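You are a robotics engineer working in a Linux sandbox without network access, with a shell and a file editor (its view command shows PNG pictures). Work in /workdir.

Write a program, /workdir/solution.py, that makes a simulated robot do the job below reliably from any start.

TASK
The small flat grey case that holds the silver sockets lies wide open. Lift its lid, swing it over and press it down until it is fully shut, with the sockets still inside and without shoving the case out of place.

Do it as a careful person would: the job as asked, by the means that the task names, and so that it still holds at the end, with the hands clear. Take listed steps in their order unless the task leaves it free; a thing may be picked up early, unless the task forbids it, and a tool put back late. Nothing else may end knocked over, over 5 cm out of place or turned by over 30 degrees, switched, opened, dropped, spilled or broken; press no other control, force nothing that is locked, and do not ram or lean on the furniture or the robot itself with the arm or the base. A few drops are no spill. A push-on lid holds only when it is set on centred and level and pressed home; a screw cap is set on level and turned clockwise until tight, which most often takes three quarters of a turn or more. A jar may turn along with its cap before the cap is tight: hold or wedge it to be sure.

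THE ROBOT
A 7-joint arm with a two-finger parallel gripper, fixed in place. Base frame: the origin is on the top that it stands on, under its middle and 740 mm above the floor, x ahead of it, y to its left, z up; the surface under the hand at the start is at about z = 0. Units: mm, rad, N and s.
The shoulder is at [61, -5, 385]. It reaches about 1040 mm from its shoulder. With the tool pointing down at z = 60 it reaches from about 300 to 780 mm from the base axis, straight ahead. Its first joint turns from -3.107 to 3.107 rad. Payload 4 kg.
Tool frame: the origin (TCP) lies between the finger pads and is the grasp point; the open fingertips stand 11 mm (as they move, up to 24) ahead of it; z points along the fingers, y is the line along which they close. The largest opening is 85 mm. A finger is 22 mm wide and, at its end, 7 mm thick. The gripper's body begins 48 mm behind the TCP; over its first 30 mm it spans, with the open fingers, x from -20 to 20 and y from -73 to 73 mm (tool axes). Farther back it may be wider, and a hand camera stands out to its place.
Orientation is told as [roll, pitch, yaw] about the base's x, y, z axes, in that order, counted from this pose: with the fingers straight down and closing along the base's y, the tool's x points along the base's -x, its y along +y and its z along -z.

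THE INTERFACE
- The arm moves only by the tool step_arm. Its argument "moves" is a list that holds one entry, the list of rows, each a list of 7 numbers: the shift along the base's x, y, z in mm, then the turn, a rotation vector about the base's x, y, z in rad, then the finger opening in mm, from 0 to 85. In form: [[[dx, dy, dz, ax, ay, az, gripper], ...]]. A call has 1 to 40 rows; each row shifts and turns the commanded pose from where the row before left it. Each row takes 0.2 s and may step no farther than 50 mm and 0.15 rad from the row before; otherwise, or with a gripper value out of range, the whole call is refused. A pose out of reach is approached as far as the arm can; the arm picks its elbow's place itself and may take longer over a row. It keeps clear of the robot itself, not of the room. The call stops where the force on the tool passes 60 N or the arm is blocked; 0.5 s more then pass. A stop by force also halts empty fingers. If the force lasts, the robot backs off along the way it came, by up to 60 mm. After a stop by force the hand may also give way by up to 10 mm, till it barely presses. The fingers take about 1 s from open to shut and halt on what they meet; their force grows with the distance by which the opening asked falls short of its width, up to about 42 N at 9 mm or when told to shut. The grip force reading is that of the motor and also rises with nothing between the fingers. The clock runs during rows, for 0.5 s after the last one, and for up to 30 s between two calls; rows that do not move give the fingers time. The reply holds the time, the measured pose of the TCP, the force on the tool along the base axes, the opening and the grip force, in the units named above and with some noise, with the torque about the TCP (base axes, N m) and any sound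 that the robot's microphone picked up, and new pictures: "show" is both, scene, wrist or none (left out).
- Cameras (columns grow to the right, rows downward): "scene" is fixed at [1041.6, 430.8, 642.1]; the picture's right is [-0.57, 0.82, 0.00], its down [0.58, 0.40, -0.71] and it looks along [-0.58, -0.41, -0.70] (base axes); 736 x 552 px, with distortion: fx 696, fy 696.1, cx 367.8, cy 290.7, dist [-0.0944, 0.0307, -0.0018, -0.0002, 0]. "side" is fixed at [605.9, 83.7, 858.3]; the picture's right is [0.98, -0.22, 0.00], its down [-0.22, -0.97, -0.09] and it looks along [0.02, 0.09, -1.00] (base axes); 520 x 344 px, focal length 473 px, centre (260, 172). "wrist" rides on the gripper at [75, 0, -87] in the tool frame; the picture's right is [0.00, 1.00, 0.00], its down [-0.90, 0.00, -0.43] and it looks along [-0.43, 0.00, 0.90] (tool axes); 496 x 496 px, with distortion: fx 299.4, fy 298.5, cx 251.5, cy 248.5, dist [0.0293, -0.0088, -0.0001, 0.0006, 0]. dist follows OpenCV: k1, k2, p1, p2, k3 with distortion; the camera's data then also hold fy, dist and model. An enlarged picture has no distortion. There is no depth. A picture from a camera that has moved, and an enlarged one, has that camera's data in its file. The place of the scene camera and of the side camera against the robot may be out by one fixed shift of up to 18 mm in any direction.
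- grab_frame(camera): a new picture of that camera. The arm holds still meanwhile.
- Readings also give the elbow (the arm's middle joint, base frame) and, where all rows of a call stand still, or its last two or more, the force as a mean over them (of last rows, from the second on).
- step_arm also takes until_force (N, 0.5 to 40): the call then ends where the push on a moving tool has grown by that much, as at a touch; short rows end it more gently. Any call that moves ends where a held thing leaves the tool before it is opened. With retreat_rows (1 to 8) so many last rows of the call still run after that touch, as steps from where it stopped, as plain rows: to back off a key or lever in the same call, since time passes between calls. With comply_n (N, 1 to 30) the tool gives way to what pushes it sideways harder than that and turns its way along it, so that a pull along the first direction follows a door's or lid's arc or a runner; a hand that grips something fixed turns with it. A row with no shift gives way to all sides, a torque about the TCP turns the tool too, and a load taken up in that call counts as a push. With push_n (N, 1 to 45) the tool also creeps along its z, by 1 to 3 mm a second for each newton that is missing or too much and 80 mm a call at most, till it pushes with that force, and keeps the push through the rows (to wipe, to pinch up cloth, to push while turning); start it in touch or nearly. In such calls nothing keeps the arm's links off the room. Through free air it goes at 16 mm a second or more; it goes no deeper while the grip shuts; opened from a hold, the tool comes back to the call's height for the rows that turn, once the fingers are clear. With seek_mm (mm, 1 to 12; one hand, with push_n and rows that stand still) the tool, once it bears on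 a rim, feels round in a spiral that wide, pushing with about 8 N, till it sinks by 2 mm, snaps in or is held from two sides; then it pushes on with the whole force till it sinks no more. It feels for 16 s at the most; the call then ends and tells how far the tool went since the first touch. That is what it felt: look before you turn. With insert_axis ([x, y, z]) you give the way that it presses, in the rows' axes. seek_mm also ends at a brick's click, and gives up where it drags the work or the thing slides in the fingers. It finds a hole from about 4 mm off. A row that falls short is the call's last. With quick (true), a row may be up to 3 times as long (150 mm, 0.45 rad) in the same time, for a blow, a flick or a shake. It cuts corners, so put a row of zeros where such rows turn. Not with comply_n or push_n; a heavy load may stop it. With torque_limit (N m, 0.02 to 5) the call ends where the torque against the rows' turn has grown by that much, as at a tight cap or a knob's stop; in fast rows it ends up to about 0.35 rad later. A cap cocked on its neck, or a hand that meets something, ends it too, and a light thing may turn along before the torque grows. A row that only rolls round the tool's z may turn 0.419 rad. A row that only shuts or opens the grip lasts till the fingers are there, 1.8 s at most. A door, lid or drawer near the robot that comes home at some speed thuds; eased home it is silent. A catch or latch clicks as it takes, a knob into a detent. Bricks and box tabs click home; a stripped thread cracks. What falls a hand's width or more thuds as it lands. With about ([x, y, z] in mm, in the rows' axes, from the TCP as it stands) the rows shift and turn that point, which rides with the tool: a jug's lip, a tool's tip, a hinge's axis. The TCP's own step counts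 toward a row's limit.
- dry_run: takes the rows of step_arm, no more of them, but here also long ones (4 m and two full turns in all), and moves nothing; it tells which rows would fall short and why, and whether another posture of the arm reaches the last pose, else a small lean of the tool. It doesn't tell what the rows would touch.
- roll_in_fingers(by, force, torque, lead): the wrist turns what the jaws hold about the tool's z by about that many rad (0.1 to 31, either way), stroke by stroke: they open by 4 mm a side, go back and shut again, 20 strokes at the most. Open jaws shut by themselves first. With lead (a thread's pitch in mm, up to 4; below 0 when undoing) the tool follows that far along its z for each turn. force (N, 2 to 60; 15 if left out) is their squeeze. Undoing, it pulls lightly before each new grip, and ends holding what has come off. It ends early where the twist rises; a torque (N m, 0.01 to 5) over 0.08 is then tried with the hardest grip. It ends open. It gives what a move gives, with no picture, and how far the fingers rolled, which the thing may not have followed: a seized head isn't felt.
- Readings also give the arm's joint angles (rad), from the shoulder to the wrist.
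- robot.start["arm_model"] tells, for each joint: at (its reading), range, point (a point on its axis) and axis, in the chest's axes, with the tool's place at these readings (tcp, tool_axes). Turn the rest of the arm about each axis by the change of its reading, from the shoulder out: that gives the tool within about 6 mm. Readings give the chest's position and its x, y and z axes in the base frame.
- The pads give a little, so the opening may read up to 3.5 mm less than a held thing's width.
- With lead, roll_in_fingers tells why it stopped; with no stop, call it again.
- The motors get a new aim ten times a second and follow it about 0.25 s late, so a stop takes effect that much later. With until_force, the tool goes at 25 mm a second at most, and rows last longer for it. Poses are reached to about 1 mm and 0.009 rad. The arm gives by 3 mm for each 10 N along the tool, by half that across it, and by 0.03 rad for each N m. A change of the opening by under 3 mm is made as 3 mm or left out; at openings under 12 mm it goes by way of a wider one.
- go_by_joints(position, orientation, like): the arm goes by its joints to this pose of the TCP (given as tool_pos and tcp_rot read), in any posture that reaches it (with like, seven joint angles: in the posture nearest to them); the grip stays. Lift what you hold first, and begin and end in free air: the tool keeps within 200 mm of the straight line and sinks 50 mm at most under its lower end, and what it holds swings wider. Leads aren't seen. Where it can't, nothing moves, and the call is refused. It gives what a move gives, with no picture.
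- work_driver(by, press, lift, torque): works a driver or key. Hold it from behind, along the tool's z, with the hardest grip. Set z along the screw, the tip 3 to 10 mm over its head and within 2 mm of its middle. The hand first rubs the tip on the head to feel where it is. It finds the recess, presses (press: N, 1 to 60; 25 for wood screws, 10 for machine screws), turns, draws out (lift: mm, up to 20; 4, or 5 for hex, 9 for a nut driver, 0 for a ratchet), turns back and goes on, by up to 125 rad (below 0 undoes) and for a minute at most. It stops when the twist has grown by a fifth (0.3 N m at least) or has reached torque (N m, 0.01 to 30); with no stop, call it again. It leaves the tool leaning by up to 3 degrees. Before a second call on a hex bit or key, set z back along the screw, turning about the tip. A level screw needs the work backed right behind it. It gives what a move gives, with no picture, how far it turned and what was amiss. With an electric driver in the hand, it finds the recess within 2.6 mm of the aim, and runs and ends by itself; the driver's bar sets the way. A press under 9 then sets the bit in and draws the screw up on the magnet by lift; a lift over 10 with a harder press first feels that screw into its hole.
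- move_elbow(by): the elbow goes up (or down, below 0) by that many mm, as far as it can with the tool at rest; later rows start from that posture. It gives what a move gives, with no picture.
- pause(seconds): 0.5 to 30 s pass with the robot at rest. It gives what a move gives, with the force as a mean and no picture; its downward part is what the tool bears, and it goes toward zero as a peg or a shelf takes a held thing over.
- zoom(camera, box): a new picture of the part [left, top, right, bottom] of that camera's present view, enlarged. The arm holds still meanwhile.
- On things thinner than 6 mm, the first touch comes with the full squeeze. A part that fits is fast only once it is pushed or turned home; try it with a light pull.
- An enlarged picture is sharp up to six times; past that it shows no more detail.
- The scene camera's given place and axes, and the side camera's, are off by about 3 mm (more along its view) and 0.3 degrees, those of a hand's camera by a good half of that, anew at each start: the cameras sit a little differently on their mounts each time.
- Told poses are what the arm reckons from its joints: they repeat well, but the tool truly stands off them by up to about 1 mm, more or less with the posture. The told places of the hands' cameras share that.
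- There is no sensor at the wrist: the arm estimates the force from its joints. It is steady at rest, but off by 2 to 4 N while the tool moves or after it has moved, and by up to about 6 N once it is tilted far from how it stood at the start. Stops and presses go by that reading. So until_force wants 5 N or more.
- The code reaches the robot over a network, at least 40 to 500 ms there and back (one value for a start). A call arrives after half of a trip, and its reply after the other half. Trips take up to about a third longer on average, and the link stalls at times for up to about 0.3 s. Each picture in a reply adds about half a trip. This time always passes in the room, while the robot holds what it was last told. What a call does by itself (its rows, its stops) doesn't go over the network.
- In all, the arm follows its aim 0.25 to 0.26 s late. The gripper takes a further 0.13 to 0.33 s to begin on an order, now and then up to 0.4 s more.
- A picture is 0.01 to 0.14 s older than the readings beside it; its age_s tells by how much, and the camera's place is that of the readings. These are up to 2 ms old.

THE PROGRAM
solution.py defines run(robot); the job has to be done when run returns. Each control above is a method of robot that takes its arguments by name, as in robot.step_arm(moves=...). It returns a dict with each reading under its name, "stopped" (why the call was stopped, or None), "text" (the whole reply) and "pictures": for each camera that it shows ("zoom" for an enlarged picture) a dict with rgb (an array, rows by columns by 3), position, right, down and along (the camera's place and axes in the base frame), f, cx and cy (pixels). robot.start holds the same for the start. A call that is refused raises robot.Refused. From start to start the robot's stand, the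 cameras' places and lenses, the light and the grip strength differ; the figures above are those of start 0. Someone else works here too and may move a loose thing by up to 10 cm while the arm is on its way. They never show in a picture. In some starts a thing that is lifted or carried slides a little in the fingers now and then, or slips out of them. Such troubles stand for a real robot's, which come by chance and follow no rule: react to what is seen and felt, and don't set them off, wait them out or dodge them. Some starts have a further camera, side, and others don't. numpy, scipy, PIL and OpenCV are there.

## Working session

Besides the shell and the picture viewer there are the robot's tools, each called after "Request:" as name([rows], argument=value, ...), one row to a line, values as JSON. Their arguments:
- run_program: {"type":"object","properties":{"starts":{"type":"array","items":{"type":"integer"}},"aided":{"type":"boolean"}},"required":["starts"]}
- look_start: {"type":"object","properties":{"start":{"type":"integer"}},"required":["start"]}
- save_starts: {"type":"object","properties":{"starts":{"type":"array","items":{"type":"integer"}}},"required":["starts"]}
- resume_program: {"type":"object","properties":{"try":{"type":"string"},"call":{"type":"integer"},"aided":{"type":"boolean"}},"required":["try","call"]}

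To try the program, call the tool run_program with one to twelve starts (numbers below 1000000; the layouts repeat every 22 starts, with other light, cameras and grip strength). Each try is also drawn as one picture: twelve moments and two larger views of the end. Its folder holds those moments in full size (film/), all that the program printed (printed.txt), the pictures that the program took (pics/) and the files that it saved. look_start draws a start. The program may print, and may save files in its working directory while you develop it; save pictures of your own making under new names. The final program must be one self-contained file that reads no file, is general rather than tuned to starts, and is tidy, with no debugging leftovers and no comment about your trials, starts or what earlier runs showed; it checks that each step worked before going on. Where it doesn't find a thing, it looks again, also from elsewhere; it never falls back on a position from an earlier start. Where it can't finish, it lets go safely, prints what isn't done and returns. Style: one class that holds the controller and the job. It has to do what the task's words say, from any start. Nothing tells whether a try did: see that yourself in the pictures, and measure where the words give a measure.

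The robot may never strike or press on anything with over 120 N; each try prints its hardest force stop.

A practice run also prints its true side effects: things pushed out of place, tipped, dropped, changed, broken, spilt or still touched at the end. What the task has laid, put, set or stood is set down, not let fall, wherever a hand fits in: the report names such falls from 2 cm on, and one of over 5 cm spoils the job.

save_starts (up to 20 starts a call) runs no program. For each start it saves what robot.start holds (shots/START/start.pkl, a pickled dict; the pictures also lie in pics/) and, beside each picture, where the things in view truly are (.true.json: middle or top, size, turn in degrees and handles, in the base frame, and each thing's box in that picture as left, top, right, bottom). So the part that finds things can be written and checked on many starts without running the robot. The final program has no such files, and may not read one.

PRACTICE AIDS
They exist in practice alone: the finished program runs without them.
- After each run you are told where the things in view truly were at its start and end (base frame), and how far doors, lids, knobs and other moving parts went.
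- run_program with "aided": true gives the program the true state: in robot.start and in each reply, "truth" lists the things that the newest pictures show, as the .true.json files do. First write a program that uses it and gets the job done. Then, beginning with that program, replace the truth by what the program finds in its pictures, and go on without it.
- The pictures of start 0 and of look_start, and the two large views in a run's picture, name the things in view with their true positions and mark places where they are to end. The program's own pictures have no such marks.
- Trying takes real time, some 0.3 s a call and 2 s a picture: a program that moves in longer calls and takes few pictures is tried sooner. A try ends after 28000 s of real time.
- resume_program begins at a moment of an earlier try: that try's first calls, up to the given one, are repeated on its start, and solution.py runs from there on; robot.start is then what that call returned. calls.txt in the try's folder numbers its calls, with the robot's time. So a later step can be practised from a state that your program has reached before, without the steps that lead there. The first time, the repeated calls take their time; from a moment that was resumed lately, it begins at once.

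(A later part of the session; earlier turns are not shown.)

```bash
cd /workdir; cat shots/0/pics/000_side.true.json; echo; python3 -c "
import pickle
s=pickle.load(open('shots/0/start.pkl','rb'))
for k,v in s.items():
    if k=='pictures':
        for c,p in v.items(): print(c,{a:(b if a!='rgb' else b.shape) for a,b in p.items()})
    else: print(k,repr(v))
"
python3 -c "
import json,pickle
for i in range(40):
    seen={}
    for c in ['scene','wrist','side']:
        try: t=json.load(open(f'shots/{i}/pics/000_{c}.true.json'))
        except Exception as e: continue
        L=t if isinstance(t,list) else t.get('things',t)
        for o in L:
            if 'socket' in o['name']: seen.setdefault(o['name'],[o,[]])[1].append(c)
    s=pickle.load(open(f'shots/{i}/start.pkl','rb'))
    print(i,s['tool_pos'],s['tcp_rot'])
    for k,(o,c) in seen.items(): print('   ',{a:b for a,b in o.items() if a!='box'},c)
"
```

```text
{"time_s": 0.0, "things": [{"name": "socket case lid", "centre": [716.0, 159.0, 12.0], "handles": [[677.0, 150.0, 33.0]], "moves": "turns", "axis": [0.0, -1.0, 0.0], "pivot": [757.0, 162.0, 12.0], "now": 165.0, "shut_open": [0.0, 165.0], "box": [283, 119, 335, 190]}, {"name": "multimeter dial", "centre": [390.0, 286.0, 39.0], "moves": "turns", "axis": [0.0, 0.0, -1.0], "pivot": [390.0, 286.0, 34.0], "now": -60.0, "shut_open": [-60.0, 60.0], "box": [96, 111, 122, 137]}, {"name": "multimeter", "centre": [390.0, 300.0, 17.0], "size": [90.0, 178.0, 34.0], "yaw": 0.0, "tilt": 0, "foot_top_z": [0.0, 34.0], "box": [75, 64, 146, 171]}, {"name": "nine-volt battery", "centre": [250.0, 300.0, 24.0], "size": [26.0, 17.0, 48.0], "yaw": 14.0, "tilt": 0, "foot_top_z": [0.0, 48.0]}, {"name": "nine-volt battery", "centre": [200.0, 310.0, 24.0], "size": [26.0, 17.0, 48.0], "yaw":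 -21.0, "tilt": 0, "foot_top_z": [0.0, 48.0]}, {"name": "10 A cartridge fuse", "centre": [480.0, 430.0, 5.0], "size": [38.0, 11.0, 10.0], "yaw": 22.0, "tilt": 0, "foot_top_z": [0.0, 10.0], "box": [138, 33, 158, 49]}, {"name": "socket case catch", "centre": [677.0, 150.0, 37.0], "handles": [[676.0, 150.0, 41.0]], "moves": "turns", "axis": [0.05, -1.0, -0.01], "pivot": [677.0, 150.0, 29.0], "now": -0.0, "shut_open": [0.0, 25.0], "box": [285, 159, 290, 170]}, {"name": "old nail", "centre": [216.0, 409.0, 34.0], "size": [7.0, 9.0, 35.0], "yaw": -5.0, "tilt": 0, "foot_top_z": [16.0, 51.0]}, {"name": "16 A cartridge fuse", "centre": [470.0, 490.0, 5.0], "size": [38.0, 11.0, 10.0], "yaw": -9.0, "tilt": 0, "foot_top_z": [0.0, 10.0], "box": [125, 8, 147, 15]}, {"name": "old nail", "centre": [163.0, 433.0, 34.0], "size": [7.0, 9.0, 35.0], "yaw": -5.0, "tilt": 0, "foot_top_z": [16.0, 51.0]}]}
stopped None
text 'time: 0.0\ntool_pos: [409.8, 201.3, 279.3]\ntcp_rot: [0.0, 0.0, 0.002]\nforce: [0.0, 0.0, 0.0]\nmoment: [0.0, 0.0, 0.0]\nopening: 85.2\ngripper_force: 0.0\njoint angles: [0.173, 0.415, -0.471, 1.831, 0.227, 0.948, 2.4]\nelbow: [226.1, 22.9, 771.1]\nchest position: [0.2, -0.0, 384.9]\nchest axes: [[1.0, 0.0, 0.0], [0.0, 1.0, 0.0], [0.0, 0.0, 1.0]]'
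time 0.0
tool_pos [409.8, 201.3, 279.3]
tcp_rot [0.0, 0.0, 0.002]
force [0.0, 0.0, 0.0]
moment [0.0, 0.0, 0.0]
opening 85.2
gripper_force 0.0
joint angles [0.173, 0.415, -0.471, 1.831, 0.227, 0.948, 2.4]
elbow [226.1, 22.9, 771.1]
chest position [0.2, -0.0, 384.9]
chest axes [[1.0, 0.0, 0.0], [0.0, 1.0, 0.0], [0.0, 0.0, 1.0]]
scene {'position': array([1041.6,  430.8,  642.1]), 'right': array([-0.5737,  0.8191,  0.    ]), 'down': array([ 0.5772,  0.4042, -0.7096]), 'along': array([-0.5812, -0.407 , -0.7046]), 'f': 696.0, 'cx': 367.8, 'cy': 290.7, 'fy': 696.1, 'dist': array([-0.0944,  0.0307, -0.0018, -0.0002,  0.    ]), 'model': 'radial', 'age_s': 0.113, 'rgb': (552, 736, 3)}
wrist {'position': array([334.2, 201.8, 367. ]), 'right': array([-0.0025,  1.    ,  0.001 ]), 'down': array([0.9027, 0.0018, 0.4303]), 'along': array([ 0.4303,  0.002 , -0.9027]), 'f': 299.4, 'cx': 251.5, 'cy': 248.5, 'fy': 298.5, 'dist': array([ 0.0293, -0.0088, -0.0001,  0.0006,  0.    ]), 'model': 'radial', 'age_s': 0.111, 'rgb': (496, 496, 3)}
side {'position': array([605.9,  83.7, 858.3]), 'right': array([ 0.9757, -0.2189,  0.    ]), 'down': array([-0.2181, -0.9719, -0.0883]), 'along': array([ 0.0193,  0.0861, -0.9961]), 'f': 472.6, 'cx': 260.0, 'cy': 172.0, 'age_s': 0.132, 'rgb': (344, 520, 3)}
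arm_model {'at': [0.17349, 0.41574, -0.47141, 1.8312, 0.22759, 0.94841, 2.39913], 'range': [[-3.05433, 3.05433], [-2.19911, 2.19911], [-3.05433, 3.05433], [0.03491, 2.53073], [-3.05433, 3.05433], [-2.04204, 2.04204], [-3.05433, 3.05433]], 'point': [[60.0, 0.0, -128.3], [60.9, -5.3, 0.0], [145.7, 3.1, 192.5], [225.8, 22.9, 386.1], [346.8, 142.7, 265.7], [410.0, 201.1, 204.0], [409.8, 201.3, 36.5]], 'axis': [[0.0, 0.0, 1.0], [-0.1726, 0.985, 0.0], [-0.3978, -0.0697, -0.9148], [-0.563, 0.8058, 0.1834], [-0.5976, -0.5502, 0.5832], [-0.6773, 0.7357, 0.0002], [0.0003, 0.0001, 1.0]], 'slides': [False, False, False, False, False, False, False], 'tcp': [409.7, 201.2, -105.5], 'tool_axes': [[-1.0, -0.0015, 0.0003], [-0.0015, 1.0, -0.0001], [-0.0003, -0.0001, -1.0]]}
0 [409.8, 201.3, 279.3] [0.0, 0.0, 0.002]
    {'name': 'socket case lid', 'centre': [716.0, 159.0, 12.0], 'handles': [[677.0, 150.0, 33.0]], 'moves': 'turns', 'axis': [0.0, -1.0, 0.0], 'pivot': [757.0, 162.0, 12.0], 'now': 165.0, 'shut_open': [0.0, 165.0]} ['scene', 'wrist', 'side']
    {'name': 'socket case catch', 'centre': [677.0, 150.0, 37.0], 'handles': [[676.0, 150.0, 41.0]], 'moves': 'turns', 'axis': [0.05, -1.0, -0.01], 'pivot': [677.0, 150.0, 29.0], 'now': -0.0, 'shut_open': [0.0, 25.0]} ['scene', 'wrist', 'side']
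1 [528.0, -71.0, 313.9] [0.0, 0.0, 0.0]
    {'name': 'socket case lid', 'centre': [616.0, 159.0, 12.0], 'handles': [[577.0, 150.0, 33.0]], 'moves': 'turns', 'axis': [0.0, -1.0, 0.0], 'pivot': [657.0, 162.0, 12.0], 'now': 165.0, 'shut_open': [0.0, 165.0]} ['scene', 'wrist', 'side']
    {'name': 'socket case catch', 'centre': [577.0, 150.0, 37.0], 'handles': [[576.0, 150.0, 41.0]], 'moves': 'turns', 'axis': [0.05, -1.0, -0.01], 'pivot': [577.0, 150.0, 29.0], 'now': -0.0, 'shut_open': [0.0, 25.0]} ['scene', 'wrist', 'side']
    {'name': '8 mm socket', 'centre': [683.0, 130.0, 11.0], 'size': [16.0, 16.0, 25.0], 'yaw': -90.0, 'tilt': 90, 'foot_top_z': [3.0, 19.0]} ['scene', 'wrist', 'side']
    {'name': '11 mm socket', 'centre': [683.0, 154.0, 11.0], 'size': [16.0, 16.0, 25.0], 'yaw': -90.0, 'tilt': 90, 'foot_top_z': [3.0, 19.0]} ['scene', 'wrist', 'side']
    {'name': '10 mm socket', 'centre': [714.0, 130.0, 11.0], 'size': [16.0, 16.0, 25.0], 'yaw': 90.0, 'tilt': 90, 'foot_top_z': [3.0, 19.0]} ['scene', 'wrist', 'side']
    {'name': '12 mm socket', 'centre': [714.0, 154.0, 11.0], 'size': [17.0, 17.0, 25.0], 'yaw': 90.0, 'tilt': 90, 'foot_top_z': [3.0, 19.0]} ['scene', 'wrist', 'side']
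    {'name': '13 mm socket', 'centre': [683.0, 178.0, 11.0], 'size': [18.0, 18.0, 25.0], 'yaw': -90.0, 'tilt': 90, 'foot_top_z': [3.0, 20.0]} ['scene', 'wrist', 'side']
    {'name': 'socket case', 'centre': [700.0, 170.0, 6.0], 'size': [136.0, 82.0, 11.0], 'yaw': 90.0, 'tilt': 0, 'foot_top_z': [0.0, 11.0]} ['scene', 'wrist', 'side']
    {'name': '14 mm socket', 'centre': [714.0, 178.0, 12.0], 'size': [19.0, 19.0, 25.0], 'yaw': 90.0, 'tilt': 90, 'foot_top_z': [3.0, 21.0]} ['scene', 'wrist', 'side']
2 [394.7, 316.4, 311.2] [0.002, 0.002, -0.003]
    {'name': 'socket case lid', 'centre': [666.0, 159.0, 12.0], 'handles': [[627.0, 150.0, 33.0]], 'moves': 'turns', 'axis': [0.0, -1.0, 0.0], 'pivot': [707.0, 162.0, 12.0], 'now': 165.0, 'shut_open': [0.0, 165.0]} ['scene', 'wrist', 'side']
    {'name': 'socket case catch', 'centre': [627.0, 150.0, 37.0], 'handles': [[626.0, 150.0, 41.0]], 'moves': 'turns', 'axis': [0.05, -1.0, -0.01], 'pivot': [627.0, 150.0, 29.0], 'now': -0.0, 'shut_open': [0.0, 25.0]} ['scene', 'wrist', 'side']
3 [494.0, 190.1, 318.5] [0.0, 0.0, 0.0]
    {'name': 'socket case lid', 'centre': [716.0, 159.0, 12.0], 'handles': [[677.0, 150.0, 33.0]], 'moves': 'turns', 'axis': [0.0, -1.0, 0.0], 'pivot': [757.0, 162.0, 12.0], 'now': 165.0, 'shut_open': [0.0, 165.0]} ['scene', 'wrist', 'side']
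    {'name': 'socket case catch', 'centre': [677.0, 150.0, 37.0], 'handles': [[676.0, 150.0, 41.0]], 'moves': 'turns', 'axis': [0.05, -1.0, -0.01], 'pivot': [677.0, 150.0, 29.0], 'now': -0.0, 'shut_open': [0.0, 25.0]} ['scene', 'wrist', 'side']
    {'name': '13 mm socket', 'centre': [783.0, 178.0, 11.0], 'size': [18.0, 18.0, 25.0], 'yaw': -90.0, 'tilt': 90, 'foot_top_z': [3.0, 20.0]} ['scene', 'wrist', 'side']
    {'name': '11 mm socket', 'centre': [783.0, 154.0, 11.0], 'size': [16.0, 16.0, 25.0], 'yaw': -90.0, 'tilt': 90, 'foot_top_z': [3.0, 19.0]} ['scene', 'wrist', 'side']
    {'name': '8 mm socket', 'centre': [783.0, 130.0, 11.0], 'size': [16.0, 16.0, 25.0], 'yaw': -90.0, 'tilt': 90, 'foot_top_z': [3.0, 19.0]} ['scene', 'wrist', 'side']
    {'name': 'socket case', 'centre': [800.0, 170.0, 6.0], 'size': [136.0, 82.0, 11.0], 'yaw': 90.0, 'tilt': 0, 'foot_top_z': [0.0, 11.0]} ['scene', 'wrist', 'side']
    {'name': '14 mm socket', 'centre': [814.0, 178.0, 12.0], 'size': [19.0, 19.0, 25.0], 'yaw': 90.0, 'tilt': 90, 'foot_top_z': [3.0, 21.0]} ['scene', 'wrist', 'side']
    {'name': '12 mm socket', 'centre': [814.0, 154.0, 11.0], 'size': [17.0, 17.0, 25.0], 'yaw': 90.0, 'tilt': 90, 'foot_top_z': [3.0, 19.0]} ['scene', 'wrist', 'side']
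    {'name': '10 mm socket', 'centre': [814.0, 130.0, 11.0], 'size': [16.0, 16.0, 25.0], 'yaw': 90.0, 'tilt': 90, 'foot_top_z': [3.0, 19.0]} ['scene', 'wrist', 'side']
4 [541.7, -44.7, 238.2] [0.0, 0.0, 0.0]
    {'name': 'socket case lid', 'centre': [616.0, 159.0, 12.0], 'handles': [[577.0, 150.0, 33.0]], 'moves': 'turns', 'axis': [0.0, -1.0, 0.0], 'pivot': [657.0, 162.0, 12.0], 'now': 165.0, 'shut_open': [0.0, 165.0]} ['scene', 'wrist', 'side']
    {'name': 'socket case catch', 'centre': [577.0, 150.0, 37.0], 'handles': [[576.0, 150.0, 41.0]], 'moves': 'turns', 'axis': [0.05, -1.0, -0.01], 'pivot': [577.0, 150.0, 29.0], 'now': -0.0, 'shut_open': [0.0, 25.0]} ['scene', 'wrist', 'side']
    {'name': '8 mm socket', 'centre': [683.0, 130.0, 11.0], 'size': [16.0, 16.0, 25.0], 'yaw': -90.0, 'tilt': 90, 'foot_top_z': [3.0, 19.0]} ['scene', 'wrist', 'side']
    {'name': '11 mm socket', 'centre': [683.0, 154.0, 11.0], 'size': [16.0, 16.0, 25.0], 'yaw': -90.0, 'tilt': 90, 'foot_top_z': [3.0, 19.0]} ['scene', 'wrist', 'side']
    {'name': '10 mm socket', 'centre': [714.0, 130.0, 11.0], 'size': [16.0, 16.0, 25.0], 'yaw': 90.0, 'tilt': 90, 'foot_top_z': [3.0, 19.0]} ['scene', 'wrist', 'side']
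    {'name': '12 mm socket', 'centre': [714.0, 154.0, 11.0], 'size': [17.0, 17.0, 25.0], 'yaw': 90.0, 'tilt': 90, 'foot_top_z': [3.0, 19.0]} ['scene', 'wrist', 'side']
    {'name': '13 mm socket', 'centre': [683.0, 178.0, 11.0], 'size': [18.0, 18.0, 25.0], 'yaw': -90.0, 'tilt': 90, 'foot_top_z': [3.0, 20.0]} ['scene', 'wrist', 'side']
    {'name': 'socket case', 'centre': [700.0, 170.0, 6.0], 'size': [136.0, 82.0, 11.0], 'yaw': 90.0, 'tilt': 0, 'foot_top_z': [0.0, 11.0]} ['scene', 'wrist', 'side']
    {'name': '14 mm socket', 'centre': [714.0, 178.0, 12.0], 'size': [19.0, 19.0, 25.0], 'yaw': 90.0, 'tilt': 90, 'foot_top_z': [3.0, 21.0]} ['scene', 'wrist', 'side']
5 [500.7, -213.9, 268.4] [0.0, -0.002, 0.002]
    {'name': 'socket case lid', 'centre': [666.0, 159.0, 12.0], 'handles': [[627.0, 150.0, 33.0]], 'moves': 'turns', 'axis': [0.0, -1.0, 0.0], 'pivot': [707.0, 162.0, 12.0], 'now': 165.0, 'shut_open': [0.0, 165.0]} ['scene', 'wrist', 'side']
    {'name': 'socket case catch', 'centre': [627.0, 150.0, 37.0], 'handles': [[626.0, 150.0, 41.0]], 'moves': 'turns', 'axis': [0.05, -1.0, -0.01], 'pivot': [627.0, 150.0, 29.0], 'now': -0.0, 'shut_open': [0.0, 25.0]} ['scene', 'wrist', 'side']
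6 [285.9, 375.1, 252.2] [0.002, 0.0, 0.0]
    {'name': 'socket case lid', 'centre': [716.0, 159.0, 12.0], 'handles': [[677.0, 150.0, 33.0]], 'moves': 'turns', 'axis': [0.0, -1.0, 0.0], 'pivot': [757.0, 162.0, 12.0], 'now': 165.0, 'shut_open': [0.0, 165.0]} ['scene', 'wrist', 'side']
7 [469.1, -246.2, 275.7] [0.0, 0.0, 0.002]
    {'name': 'socket case lid', 'centre': [616.0, 159.0, 12.0], 'handles': [[577.0, 150.0, 33.0]], 'moves': 'turns', 'axis': [0.0, -1.0, 0.0], 'pivot': [657.0, 162.0, 12.0], 'now': 165.0, 'shut_open': [0.0, 165.0]} ['scene', 'wrist', 'side']
8 [541.5, 50.4, 275.6] [0.0, -0.002, -0.002]
    {'name': 'socket case lid', 'centre': [666.0, 159.0, 12.0], 'handles': [[627.0, 150.0, 33.0]], 'moves': 'turns', 'axis': [0.0, -1.0, 0.0], 'pivot': [707.0, 162.0, 12.0], 'now': 165.0, 'shut_open': [0.0, 165.0]} ['scene', 'wrist', 'side']
    {'name': 'socket case catch', 'centre': [627.0, 150.0, 37.0], 'handles': [[626.0, 150.0, 41.0]], 'moves': 'turns', 'axis': [0.05, -1.0, -0.01], 'pivot': [627.0, 150.0, 29.0], 'now': -0.0, 'shut_open': [0.0, 25.0]} ['scene', 'wrist', 'side']
    {'name': '8 mm socket', 'centre': [733.0, 130.0, 11.0], 'size': [16.0, 16.0, 25.0], 'yaw': -90.0, 'tilt': 90, 'foot_top_z': [3.0, 19.0]} ['scene', 'wrist', 'side']
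    {'name': '11 mm socket', 'centre': [733.0, 154.0, 11.0], 'size': [16.0, 16.0, 25.0], 'yaw': -90.0, 'tilt': 90, 'foot_top_z': [3.0, 19.0]} ['scene', 'wrist', 'side']
    {'name': '13 mm socket', 'centre': [733.0, 178.0, 11.0], 'size': [18.0, 18.0, 25.0], 'yaw': -90.0, 'tilt': 90, 'foot_top_z': [3.0, 20.0]} ['scene', 'wrist', 'side']
    {'name': '10 mm socket', 'centre': [764.0, 130.0, 11.0], 'size': [16.0, 16.0, 25.0], 'yaw': 90.0, 'tilt': 90, 'foot_top_z': [3.0, 19.0]} ['scene', 'wrist', 'side']
    {'name': 'socket case', 'centre': [750.0, 170.0, 6.0], 'size': [136.0, 82.0, 11.0], 'yaw': 90.0, 'tilt': 0, 'foot_top_z': [0.0, 11.0]} ['scene', 'wrist', 'side']
    {'name': '12 mm socket', 'centre': [764.0, 154.0, 11.0], 'size': [17.0, 17.0, 25.0], 'yaw': 90.0, 'tilt': 90, 'foot_top_z': [3.0, 19.0]} ['scene', 'wrist', 'side']
    {'name': '14 mm socket', 'centre': [764.0, 178.0, 12.0], 'size': [19.0, 19.0, 25.0], 'yaw': 90.0, 'tilt': 90, 'foot_top_z': [3.0, 21.0]} ['scene', 'wrist', 'side']
9 [398.8, 142.8, 253.7] [-0.002, -0.002, 0.003]
    {'name': 'socket case lid', 'centre': [716.0, 159.0, 12.0], 'handles': [[677.0, 150.0, 33.0]], 'moves': 'turns', 'axis': [0.0, -1.0, 0.0], 'pivot': [757.0, 162.0, 12.0], 'now': 165.0, 'shut_open': [0.0, 165.0]} ['scene', 'wrist', 'side']
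    {'name': 'socket case catch', 'centre': [677.0, 150.0, 37.0], 'handles': [[676.0, 150.0, 41.0]], 'moves': 'turns', 'axis': [0.05, -1.0, -0.01], 'pivot': [677.0, 150.0, 29.0], 'now': -0.0, 'shut_open': [0.0, 25.0]} ['scene', 'wrist', 'side']
10 [407.9, -258.9, 287.8] [0.002, 0.002, 0.002]
    {'name': 'socket case lid', 'centre': [616.0, 159.0, 12.0], 'handles': [[577.0, 150.0, 33.0]], 'moves': 'turns', 'axis': [0.0, -1.0, 0.0], 'pivot': [657.0, 162.0, 12.0], 'now': 165.0, 'shut_open': [0.0, 165.0]} ['scene', 'wrist', 'side']
11 [514.0, 223.2, 301.1] [0.0, 0.0, 0.0]
    {'name': 'socket case lid', 'centre': [666.0, 159.0, 12.0], 'handles': [[627.0, 150.0, 33.0]], 'moves': 'turns', 'axis': [0.0, -1.0, 0.0], 'pivot': [707.0, 162.0, 12.0], 'now': 165.0, 'shut_open': [0.0, 165.0]} ['scene', 'wrist', 'side']
    {'name': 'socket case catch', 'centre': [627.0, 150.0, 37.0], 'handles': [[626.0, 150.0, 41.0]], 'moves': 'turns', 'axis': [0.05, -1.0, -0.01], 'pivot': [627.0, 150.0, 29.0], 'now': -0.0, 'shut_open': [0.0, 25.0]} ['scene', 'wrist', 'side']
    {'name': '13 mm socket', 'centre': [733.0, 178.0, 11.0], 'size': [18.0, 18.0, 25.0], 'yaw': -90.0, 'tilt': 90, 'foot_top_z': [3.0, 20.0]} ['scene', 'wrist', 'side']
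    {'name': '11 mm socket', 'centre': [733.0, 154.0, 11.0], 'size': [16.0, 16.0, 25.0], 'yaw': -90.0, 'tilt': 90, 'foot_top_z': [3.0, 19.0]} ['scene', 'wrist', 'side']
    {'name': '8 mm socket', 'centre': [733.0, 130.0, 11.0], 'size': [16.0, 16.0, 25.0], 'yaw': -90.0, 'tilt': 90, 'foot_top_z': [3.0, 19.0]} ['scene', 'wrist', 'side']
< truncated lines 83-149 >
...[16.0, 16.0, 25.0], 'yaw': -90.0, 'tilt': 90, 'foot_top_z': [3.0, 19.0]} ['scene', 'wrist', 'side']
    {'name': '13 mm socket', 'centre': [733.0, 178.0, 11.0], 'size': [18.0, 18.0, 25.0], 'yaw': -90.0, 'tilt': 90, 'foot_top_z': [3.0, 20.0]} ['scene', 'wrist', 'side']
    {'name': '10 mm socket', 'centre': [764.0, 130.0, 11.0], 'size': [16.0, 16.0, 25.0], 'yaw': 90.0, 'tilt': 90, 'foot_top_z': [3.0, 19.0]} ['scene', 'wrist', 'side']
    {'name': 'socket case', 'centre': [750.0, 170.0, 6.0], 'size': [136.0, 82.0, 11.0], 'yaw': 90.0, 'tilt': 0, 'foot_top_z': [0.0, 11.0]} ['scene', 'wrist', 'side']
    {'name': '12 mm socket', 'centre': [764.0, 154.0, 11.0], 'size': [17.0, 17.0, 25.0], 'yaw': 90.0, 'tilt': 90, 'foot_top_z': [3.0, 19.0]} ['scene', 'wrist', 'side']
    {'name': '14 mm socket', 'centre': [764.0, 178.0, 12.0], 'size': [19.0, 19.0, 25.0], 'yaw': 90.0, 'tilt': 90, 'foot_top_z': [3.0, 21.0]} ['scene', 'wrist', 'side']
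25 [542.9, -21.9, 313.9] [0.0, 0.0, 0.002]
    {'name': 'socket case lid', 'centre': [716.0, 159.0, 12.0], 'handles': [[677.0, 150.0, 33.0]], 'moves': 'turns', 'axis': [0.0, -1.0, 0.0], 'pivot': [757.0, 162.0, 12.0], 'now': 165.0, 'shut_open': [0.0, 165.0]} ['scene', 'wrist', 'side']
    {'name': 'socket case catch', 'centre': [677.0, 150.0, 37.0], 'handles': [[676.0, 150.0, 41.0]], 'moves': 'turns', 'axis': [0.05, -1.0, -0.01], 'pivot': [677.0, 150.0, 29.0], 'now': -0.0, 'shut_open': [0.0, 25.0]} ['scene', 'wrist', 'side']
    {'name': '8 mm socket', 'centre': [783.0, 130.0, 11.0], 'size': [16.0, 16.0, 25.0], 'yaw': -90.0, 'tilt': 90, 'foot_top_z': [3.0, 19.0]} ['scene', 'wrist', 'side']
    {'name': '11 mm socket', 'centre': [783.0, 154.0, 11.0], 'size': [16.0, 16.0, 25.0], 'yaw': -90.0, 'tilt': 90, 'foot_top_z': [3.0, 19.0]} ['scene', 'wrist', 'side']
    {'name': '10 mm socket', 'centre': [814.0, 130.0, 11.0], 'size': [16.0, 16.0, 25.0], 'yaw': 90.0, 'tilt': 90, 'foot_top_z': [3.0, 19.0]} ['scene', 'wrist', 'side']
    {'name': '13 mm socket', 'centre': [783.0, 178.0, 11.0], 'size': [18.0, 18.0, 25.0], 'yaw': -90.0, 'tilt': 90, 'foot_top_z': [3.0, 20.0]} ['scene', 'wrist', 'side']
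    {'name': 'socket case', 'centre': [800.0, 170.0, 6.0], 'size': [136.0, 82.0, 11.0], 'yaw': 90.0, 'tilt': 0, 'foot_top_z': [0.0, 11.0]} ['scene', 'wrist', 'side']
    {'name': '12 mm socket', 'centre': [814.0, 154.0, 11.0], 'size': [17.0, 17.0, 25.0], 'yaw': 90.0, 'tilt': 90, 'foot_top_z': [3.0, 19.0]} ['scene', 'wrist', 'side']
26 [488.5, -103.3, 303.6] [0.0, -0.002, 0.0]
    {'name': 'socket case lid', 'centre': [616.0, 159.0, 12.0], 'handles': [[577.0, 150.0, 33.0]], 'moves': 'turns', 'axis': [0.0, -1.0, 0.0], 'pivot': [657.0, 162.0, 12.0], 'now': 165.0, 'shut_open': [0.0, 165.0]} ['scene', 'wrist', 'side']
    {'name': 'socket case catch', 'centre': [577.0, 150.0, 37.0], 'handles': [[576.0, 150.0, 41.0]], 'moves': 'turns', 'axis': [0.05, -1.0, -0.01], 'pivot': [577.0, 150.0, 29.0], 'now': -0.0, 'shut_open': [0.0, 25.0]} ['scene', 'wrist', 'side']
    {'name': '8 mm socket', 'centre': [683.0, 130.0, 11.0], 'size': [16.0, 16.0, 25.0], 'yaw': -90.0, 'tilt': 90, 'foot_top_z': [3.0, 19.0]} ['scene', 'wrist', 'side']
    {'name': '11 mm socket', 'centre': [683.0, 154.0, 11.0], 'size': [16.0, 16.0, 25.0], 'yaw': -90.0, 'tilt': 90, 'foot_top_z': [3.0, 19.0]} ['scene', 'wrist', 'side']
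    {'name': '10 mm socket', 'centre': [714.0, 130.0, 11.0], 'size': [16.0, 16.0, 25.0], 'yaw': 90.0, 'tilt': 90, 'foot_top_z': [3.0, 19.0]} ['scene', 'wrist', 'side']
27 [318.0, 320.1, 235.3] [0.0, 0.0, 0.0]
    {'name': 'socket case lid', 'centre': [666.0, 159.0, 12.0], 'handles': [[627.0, 150.0, 33.0]], 'moves': 'turns', 'axis': [0.0, -1.0, 0.0], 'pivot': [707.0, 162.0, 12.0], 'now': 165.0, 'shut_open': [0.0, 165.0]} ['scene', 'wrist', 'side']
    {'name': 'socket case catch', 'centre': [627.0, 150.0, 37.0], 'handles': [[626.0, 150.0, 41.0]], 'moves': 'turns', 'axis': [0.05, -1.0, -0.01], 'pivot': [627.0, 150.0, 29.0], 'now': -0.0, 'shut_open': [0.0, 25.0]} ['scene', 'wrist', 'side']
28 [409.9, -269.9, 286.5] [0.002, -0.003, -0.007]
    {'name': 'socket case lid', 'centre': [716.0, 159.0, 12.0], 'handles': [[677.0, 150.0, 33.0]], 'moves': 'turns', 'axis': [0.0, -1.0, 0.0], 'pivot': [757.0, 162.0, 12.0], 'now': 165.0, 'shut_open': [0.0, 165.0]} ['scene', 'wrist', 'side']
29 [449.0, 346.9, 281.0] [0.0, 0.0, -0.002]
    {'name': 'socket case lid', 'centre': [616.0, 159.0, 12.0], 'handles': [[577.0, 150.0, 33.0]], 'moves': 'turns', 'axis': [0.0, -1.0, 0.0], 'pivot': [657.0, 162.0, 12.0], 'now': 165.0, 'shut_open': [0.0, 165.0]} ['scene', 'wrist', 'side']
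    {'name': 'socket case catch', 'centre': [577.0, 150.0, 37.0], 'handles': [[576.0, 150.0, 41.0]], 'moves': 'turns', 'axis': [0.05, -1.0, -0.01], 'pivot': [577.0, 150.0, 29.0], 'now': -0.0, 'shut_open': [0.0, 25.0]} ['scene', 'wrist', 'side']
    {'name': '13 mm socket', 'centre': [683.0, 178.0, 11.0], 'size': [18.0, 18.0, 25.0], 'yaw': -90.0, 'tilt': 90, 'foot_top_z': [3.0, 20.0]} ['scene', 'wrist', 'side']
    {'name': '11 mm socket', 'centre': [683.0, 154.0, 11.0], 'size': [16.0, 16.0, 25.0], 'yaw': -90.0, 'tilt': 90, 'foot_top_z': [3.0, 19.0]} ['scene', 'wrist', 'side']
    {'name': '14 mm socket', 'centre': [714.0, 178.0, 12.0], 'size': [19.0, 19.0, 25.0], 'yaw': 90.0, 'tilt': 90, 'foot_top_z': [3.0, 21.0]} ['scene', 'wrist', 'side']
30 [438.3, 84.6, 298.5] [0.0, 0.0, -0.002]
    {'name': 'socket case lid', 'centre': [666.0, 159.0, 12.0], 'handles': [[627.0, 150.0, 33.0]], 'moves': 'turns', 'axis': [0.0, -1.0, 0.0], 'pivot': [707.0, 162.0, 12.0], 'now': 165.0, 'shut_open': [0.0, 165.0]} ['scene', 'wrist', 'side']
    {'name': 'socket case catch', 'centre': [627.0, 150.0, 37.0], 'handles': [[626.0, 150.0, 41.0]], 'moves': 'turns', 'axis': [0.05, -1.0, -0.01], 'pivot': [627.0, 150.0, 29.0], 'now': -0.0, 'shut_open': [0.0, 25.0]} ['scene', 'wrist', 'side']
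    {'name': '8 mm socket', 'centre': [733.0, 130.0, 11.0], 'size': [16.0, 16.0, 25.0], 'yaw': -90.0, 'tilt': 90, 'foot_top_z': [3.0, 19.0]} ['scene', 'wrist', 'side']
    {'name': '11 mm socket', 'centre': [733.0, 154.0, 11.0], 'size': [16.0, 16.0, 25.0], 'yaw': -90.0, 'tilt': 90, 'foot_top_z': [3.0, 19.0]} ['scene', 'wrist', 'side']
    {'name': '13 mm socket', 'centre': [733.0, 178.0, 11.0], 'size': [18.0, 18.0, 25.0], 'yaw': -90.0, 'tilt': 90, 'foot_top_z': [3.0, 20.0]} ['scene', 'wrist', 'side']
    {'name': 'socket case', 'centre': [750.0, 170.0, 6.0], 'size': [136.0, 82.0, 11.0], 'yaw': 90.0, 'tilt': 0, 'foot_top_z': [0.0, 11.0]} ['scene', 'wrist', 'side']
    {'name': '10 mm socket', 'centre': [764.0, 130.0, 11.0], 'size': [16.0, 16.0, 25.0], 'yaw': 90.0, 'tilt': 90, 'foot_top_z': [3.0, 19.0]} ['scene', 'wrist', 'side']
    {'name': '12 mm socket', 'centre': [764.0, 154.0, 11.0], 'size': [17.0, 17.0, 25.0], 'yaw': 90.0, 'tilt': 90, 'foot_top_z': [3.0, 19.0]} ['scene', 'wrist', 'side']
    {'name': '14 mm socket', 'centre': [764.0, 178.0, 12.0], 'size': [19.0, 19.0, 25.0], 'yaw': 90.0, 'tilt': 90, 'foot_top_z': [3.0, 21.0]} ['scene', 'wrist', 'side']
31 [514.5, -175.3, 274.9] [0.0, -0.002, 0.0]
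    {'name': 'socket case lid', 'centre': [716.0, 159.0, 12.0], 'handles': [[677.0, 150.0, 33.0]], 'moves': 'turns', 'axis': [0.0, -1.0, 0.0], 'pivot': [757.0, 162.0, 12.0], 'now': 165.0, 'shut_open': [0.0, 165.0]} ['scene', 'wrist', 'side']
    {'name': 'socket case catch', 'centre': [677.0, 150.0, 37.0], 'handles': [[676.0, 150.0, 41.0]], 'moves': 'turns', 'axis': [0.05, -1.0, -0.01], 'pivot': [677.0, 150.0, 29.0], 'now': -0.0, 'shut_open': [0.0, 25.0]} ['scene', 'wrist', 'side']
32 [336.3, 363.8, 236.1] [0.0, 0.0, 0.0]
    {'name': 'socket case lid', 'centre': [616.0, 159.0, 12.0], 'handles': [[577.0, 150.0, 33.0]], 'moves': 'turns', 'axis': [0.0, -1.0, 0.0], 'pivot': [657.0, 162.0, 12.0], 'now': 165.0, 'shut_open': [0.0, 165.0]} ['scene', 'wrist', 'side']
    {'name': 'socket case catch', 'centre': [577.0, 150.0, 37.0], 'handles': [[576.0, 150.0, 41.0]], 'moves': 'turns', 'axis': [0.05, -1.0, -0.01], 'pivot': [577.0, 150.0, 29.0], 'now': -0.0, 'shut_open': [0.0, 25.0]} ['scene', 'wrist', 'side']
33 [360.7, 276.6, 251.4] [0.0, 0.0, 0.0]
    {'name': 'socket case lid', 'centre': [666.0, 159.0, 12.0], 'handles': [[627.0, 150.0, 33.0]], 'moves': 'turns', 'axis': [0.0, -1.0, 0.0], 'pivot': [707.0, 162.0, 12.0], 'now': 165.0, 'shut_open': [0.0, 165.0]} ['scene', 'wrist', 'side']
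    {'name': 'socket case catch', 'centre': [627.0, 150.0, 37.0], 'handles': [[626.0, 150.0, 41.0]], 'moves': 'turns', 'axis': [0.05, -1.0, -0.01], 'pivot': [627.0, 150.0, 29.0], 'now': -0.0, 'shut_open': [0.0, 25.0]} ['scene', 'wrist', 'side']
34 [380.9, 175.5, 226.4] [0.0, 0.0, 0.0]
    {'name': 'socket case lid', 'centre': [716.0, 159.0, 12.0], 'handles': [[677.0, 150.0, 33.0]], 'moves': 'turns', 'axis': [0.0, -1.0, 0.0], 'pivot': [757.0, 162.0, 12.0], 'now': 165.0, 'shut_open': [0.0, 165.0]} ['scene', 'wrist', 'side']
    {'name': 'socket case catch', 'centre': [677.0, 150.0, 37.0], 'handles': [[676.0, 150.0, 41.0]], 'moves': 'turns', 'axis': [0.05, -1.0, -0.01], 'pivot': [677.0, 150.0, 29.0], 'now': -0.0, 'shut_open': [0.0, 25.0]} ['scene', 'wrist', 'side']
35 [503.6, -204.8, 335.2] [0.0, 0.0, 0.001]
    {'name': 'socket case lid', 'centre': [616.0, 159.0, 12.0], 'handles': [[577.0, 150.0, 33.0]], 'moves': 'turns', 'axis': [0.0, -1.0, 0.0], 'pivot': [657.0, 162.0, 12.0], 'now': 165.0, 'shut_open': [0.0, 165.0]} ['scene', 'wrist', 'side']
36 [573.2, 19.0, 294.7] [0.002, -0.002, -0.002]
    {'name': 'socket case lid', 'centre': [666.0, 159.0, 12.0], 'handles': [[627.0, 150.0, 33.0]], 'moves': 'turns', 'axis': [0.0, -1.0, 0.0], 'pivot': [707.0, 162.0, 12.0], 'now': 165.0, 'shut_open': [0.0, 165.0]} ['scene', 'wrist', 'side']
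    {'name': 'socket case catch', 'centre': [627.0, 150.0, 37.0], 'handles': [[626.0, 150.0, 41.0]], 'moves': 'turns', 'axis': [0.05, -1.0, -0.01], 'pivot': [627.0, 150.0, 29.0], 'now': -0.0, 'shut_open': [0.0, 25.0]} ['scene', 'wrist', 'side']
    {'name': '8 mm socket', 'centre': [733.0, 130.0, 11.0], 'size': [16.0, 16.0, 25.0], 'yaw': -90.0, 'tilt': 90, 'foot_top_z': [3.0, 19.0]} ['scene', 'wrist', 'side']
    {'name': '11 mm socket', 'centre': [733.0, 154.0, 11.0], 'size': [16.0, 16.0, 25.0], 'yaw': -90.0, 'tilt': 90, 'foot_top_z': [3.0, 19.0]} ['scene', 'wrist', 'side']
    {'name': '10 mm socket', 'centre': [764.0, 130.0, 11.0], 'size': [16.0, 16.0, 25.0], 'yaw': 90.0, 'tilt': 90, 'foot_top_z': [3.0, 19.0]} ['scene', 'wrist', 'side']
    {'name': '13 mm socket', 'centre': [733.0, 178.0, 11.0], 'size': [18.0, 18.0, 25.0], 'yaw': -90.0, 'tilt': 90, 'foot_top_z': [3.0, 20.0]} ['scene', 'wrist', 'side']
    {'name': '12 mm socket', 'centre': [764.0, 154.0, 11.0], 'size': [17.0, 17.0, 25.0], 'yaw': 90.0, 'tilt': 90, 'foot_top_z': [3.0, 19.0]} ['scene', 'wrist', 'side']
    {'name': 'socket case', 'centre': [750.0, 170.0, 6.0], 'size': [136.0, 82.0, 11.0], 'yaw': 90.0, 'tilt': 0, 'foot_top_z': [0.0, 11.0]} ['scene', 'wrist', 'side']
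    {'name': '14 mm socket', 'centre': [764.0, 178.0, 12.0], 'size': [19.0, 19.0, 25.0], 'yaw': 90.0, 'tilt': 90, 'foot_top_z': [3.0, 21.0]} ['scene', 'wrist', 'side']
37 [515.2, 246.0, 329.8] [0.0, 0.0, 0.0]
    {'name': 'socket case lid', 'centre': [716.0, 159.0, 12.0], 'handles': [[677.0, 150.0, 33.0]], 'moves': 'turns', 'axis': [0.0, -1.0, 0.0], 'pivot': [757.0, 162.0, 12.0], 'now': 165.0, 'shut_open': [0.0, 165.0]} ['scene', 'wrist', 'side']
    {'name': 'socket case catch', 'centre': [677.0, 150.0, 37.0], 'handles': [[676.0, 150.0, 41.0]], 'moves': 'turns', 'axis': [0.05, -1.0, -0.01], 'pivot': [677.0, 150.0, 29.0], 'now': -0.0, 'shut_open': [0.0, 25.0]} ['scene', 'wrist', 'side']
    {'name': '13 mm socket', 'centre': [783.0, 178.0, 11.0], 'size': [18.0, 18.0, 25.0], 'yaw': -90.0, 'tilt': 90, 'foot_top_z': [3.0, 20.0]} ['scene', 'wrist', 'side']
    {'name': '11 mm socket', 'centre': [783.0, 154.0, 11.0], 'size': [16.0, 16.0, 25.0], 'yaw': -90.0, 'tilt': 90, 'foot_top_z': [3.0, 19.0]} ['scene', 'wrist', 'side']
    {'name': '8 mm socket', 'centre': [783.0, 130.0, 11.0], 'size': [16.0, 16.0, 25.0], 'yaw': -90.0, 'tilt': 90, 'foot_top_z': [3.0, 19.0]} ['scene', 'wrist', 'side']
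    {'name': 'socket case', 'centre': [800.0, 170.0, 6.0], 'size': [136.0, 82.0, 11.0], 'yaw': 90.0, 'tilt': 0, 'foot_top_z': [0.0, 11.0]} ['scene', 'wrist', 'side']
    {'name': '14 mm socket', 'centre': [814.0, 178.0, 12.0], 'size': [19.0, 19.0, 25.0], 'yaw': 90.0, 'tilt': 90, 'foot_top_z': [3.0, 21.0]} ['scene', 'wrist', 'side']
    {'name': '12 mm socket', 'centre': [814.0, 154.0, 11.0], 'size': [17.0, 17.0, 25.0], 'yaw': 90.0, 'tilt': 90, 'foot_top_z': [3.0, 19.0]} ['scene', 'wrist', 'side']
38 [574.3, -21.8, 299.7] [0.002, 0.0, 0.0]
    {'name': 'socket case lid', 'centre': [616.0, 159.0, 12.0], 'handles': [[577.0, 150.0, 33.0]], 'moves': 'turns', 'axis': [0.0, -1.0, 0.0], 'pivot': [657.0, 162.0, 12.0], 'now': 165.0, 'shut_open': [0.0, 165.0]} ['scene', 'wrist', 'side']
    {'name': 'socket case catch', 'centre': [577.0, 150.0, 37.0], 'handles': [[576.0, 150.0, 41.0]], 'moves': 'turns', 'axis': [0.05, -1.0, -0.01], 'pivot': [577.0, 150.0, 29.0], 'now': -0.0, 'shut_open': [0.0, 25.0]} ['scene', 'wrist', 'side']
    {'name': '8 mm socket', 'centre': [683.0, 130.0, 11.0], 'size': [16.0, 16.0, 25.0], 'yaw': -90.0, 'tilt': 90, 'foot_top_z': [3.0, 19.0]} ['scene', 'wrist', 'side']
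    {'name': '10 mm socket', 'centre': [714.0, 130.0, 11.0], 'size': [16.0, 16.0, 25.0], 'yaw': 90.0, 'tilt': 90, 'foot_top_z': [3.0, 19.0]} ['scene', 'wrist', 'side']
    {'name': '11 mm socket', 'centre': [683.0, 154.0, 11.0], 'size': [16.0, 16.0, 25.0], 'yaw': -90.0, 'tilt': 90, 'foot_top_z': [3.0, 19.0]} ['scene', 'wrist', 'side']
    {'name': '12 mm socket', 'centre': [714.0, 154.0, 11.0], 'size': [17.0, 17.0, 25.0], 'yaw': 90.0, 'tilt': 90, 'foot_top_z': [3.0, 19.0]} ['scene', 'wrist', 'side']
    {'name': '13 mm socket', 'centre': [683.0, 178.0, 11.0], 'size': [18.0, 18.0, 25.0], 'yaw': -90.0, 'tilt': 90, 'foot_top_z': [3.0, 20.0]} ['scene', 'wrist', 'side']
    {'name': 'socket case', 'centre': [700.0, 170.0, 6.0], 'size': [136.0, 82.0, 11.0], 'yaw': 90.0, 'tilt': 0, 'foot_top_z': [0.0, 11.0]} ['scene', 'wrist', 'side']
    {'name': '14 mm socket', 'centre': [714.0, 178.0, 12.0], 'size': [19.0, 19.0, 25.0], 'yaw': 90.0, 'tilt': 90, 'foot_top_z': [3.0, 21.0]} ['scene', 'wrist', 'side']
39 [378.1, 351.7, 271.1] [0.0, 0.002, 0.0]
    {'name': 'socket case lid', 'centre': [666.0, 159.0, 12.0], 'handles': [[627.0, 150.0, 33.0]], 'moves': 'turns', 'axis': [0.0, -1.0, 0.0], 'pivot': [707.0, 162.0, 12.0], 'now': 165.0, 'shut_open': [0.0, 165.0]} ['scene', 'wrist', 'side']
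    {'name': 'socket case catch', 'centre': [627.0, 150.0, 37.0], 'handles': [[626.0, 150.0, 41.0]], 'moves': 'turns', 'axis': [0.05, -1.0, -0.01], 'pivot': [627.0, 150.0, 29.0], 'now': -0.0, 'shut_open': [0.0, 25.0]} ['scene', 'wrist', 'side']
```

```bash
cd /workdir; python3 -c "
import json,pickle,cv2,numpy as np
for i in range(22):
    t=json.load(open(f'shots/{i}/pics/000_scene.true.json'))['things']
    s=pickle.load(open(f'shots/{i}/start.pkl','rb'))
    l=[o for o in t if o['name']=='socket case lid'][0]
    print(i,l['pivot'],l['now'],s['pictures']['scene']['position'],s['pictures']['side']['position'], 'box' in l)
for cam,w,h in [('scene',368,276),('side',390,258)]:
    ims=[]
    for i in range(16):
        s=pickle.load(open(f'shots/{i}/start.pkl','rb'))
        im=cv2.resize(s['pictures'][cam]['rgb'][:,:,::-1],(w,h),interpolation=cv2.INTER_AREA)
        cv2.putText(im,str(i),(5,20),0,0.7,(0,255,255),2)
        ims.append(im)
    cv2.imwrite(f'pics/m_{cam}.png',np.vstack([np.hstack(ims[k*4:k*4+4]) for k in range(4)]))
"
```

```text
0 [757.0, 162.0, 12.0] 165.0 [1041.6  430.8  642.1] [605.9  83.7 858.3] True
1 [657.0, 162.0, 12.0] 165.0 [ 70.9 364.4 583. ] [715.4 167.5 839.4] True
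2 [707.0, 162.0, 12.0] 165.0 [ 729.1 -230.6  693.9] [ 683.8  154.7 1213.6] True
3 [757.0, 162.0, 12.0] 165.0 [861.  557.1 662.1] [772.6 -45.  810.5] True
4 [657.0, 162.0, 12.0] 165.0 [160.5 403.9 641.7] [6.491e+02 1.000e-01 8.576e+02] True
5 [707.0, 162.0, 12.0] 165.0 [826.7 421.4 704.4] [ 683.1 -303.8  849.5] True
6 [757.0, 162.0, 12.0] 165.0 [ 751.3 -291.2  676.6] [592.1 414.5 907.7] True
7 [657.0, 162.0, 12.0] 165.0 [1037.8   16.9  722. ] [ 386.4   93.3 1251.1] True
8 [707.0, 162.0, 12.0] 165.0 [351.1 492.3 682.2] [853.1 147.3 800.3] True
9 [757.0, 162.0, 12.0] 165.0 [1142.7   -2.6  606.7] [586.5 217.8 861. ] True
10 [657.0, 162.0, 12.0] 165.0 [1173.2   44.4  555.5] [ 963.1  -23.2 1187.6] True
11 [707.0, 162.0, 12.0] 165.0 [1027.8  -56.3  639.3] [ 914.9  389.1 1120.8] True
12 [757.0, 162.0, 12.0] 165.0 [901.8 721.4 530. ] [713.8 165.8 853. ] True
13 [657.0, 162.0, 12.0] 165.0 [160.2 418.  621.7] [647.2 -86.3 876.7] True
14 [707.0, 162.0, 12.0] 165.0 [1119.2  -20.6  535.4] [605.8  65.4 880.1] True
15 [757.0, 162.0, 12.0] 165.0 [ 872.  -297.7  644.3] [806.5 273.5 815.3] True
16 [657.0, 162.0, 12.0] 165.0 [ 589.9 -336.2  550.8] [718.2 293.7 859.8] True
17 [707.0, 162.0, 12.0] 165.0 [783.5 417.3 734.6] [ 925.4  -49.5 1155.7] True
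18 [707.0, 162.0, 12.0] 165.0 [1060.   295.2  712.9] [473.7 208.5 934.3] True
19 [707.0, 162.0, 12.0] 165.0 [1067.3  145.5  715.5] [ 539.7 -150.8  918.8] True
20 [707.0, 162.0, 12.0] 165.0 [1123.4 -162.   553.6] [648.3 287.7 826.8] True
21 [707.0, 162.0, 12.0] 165.0 [1000.7  531.2  697.3] [535.6 179.9 903. ] True
```

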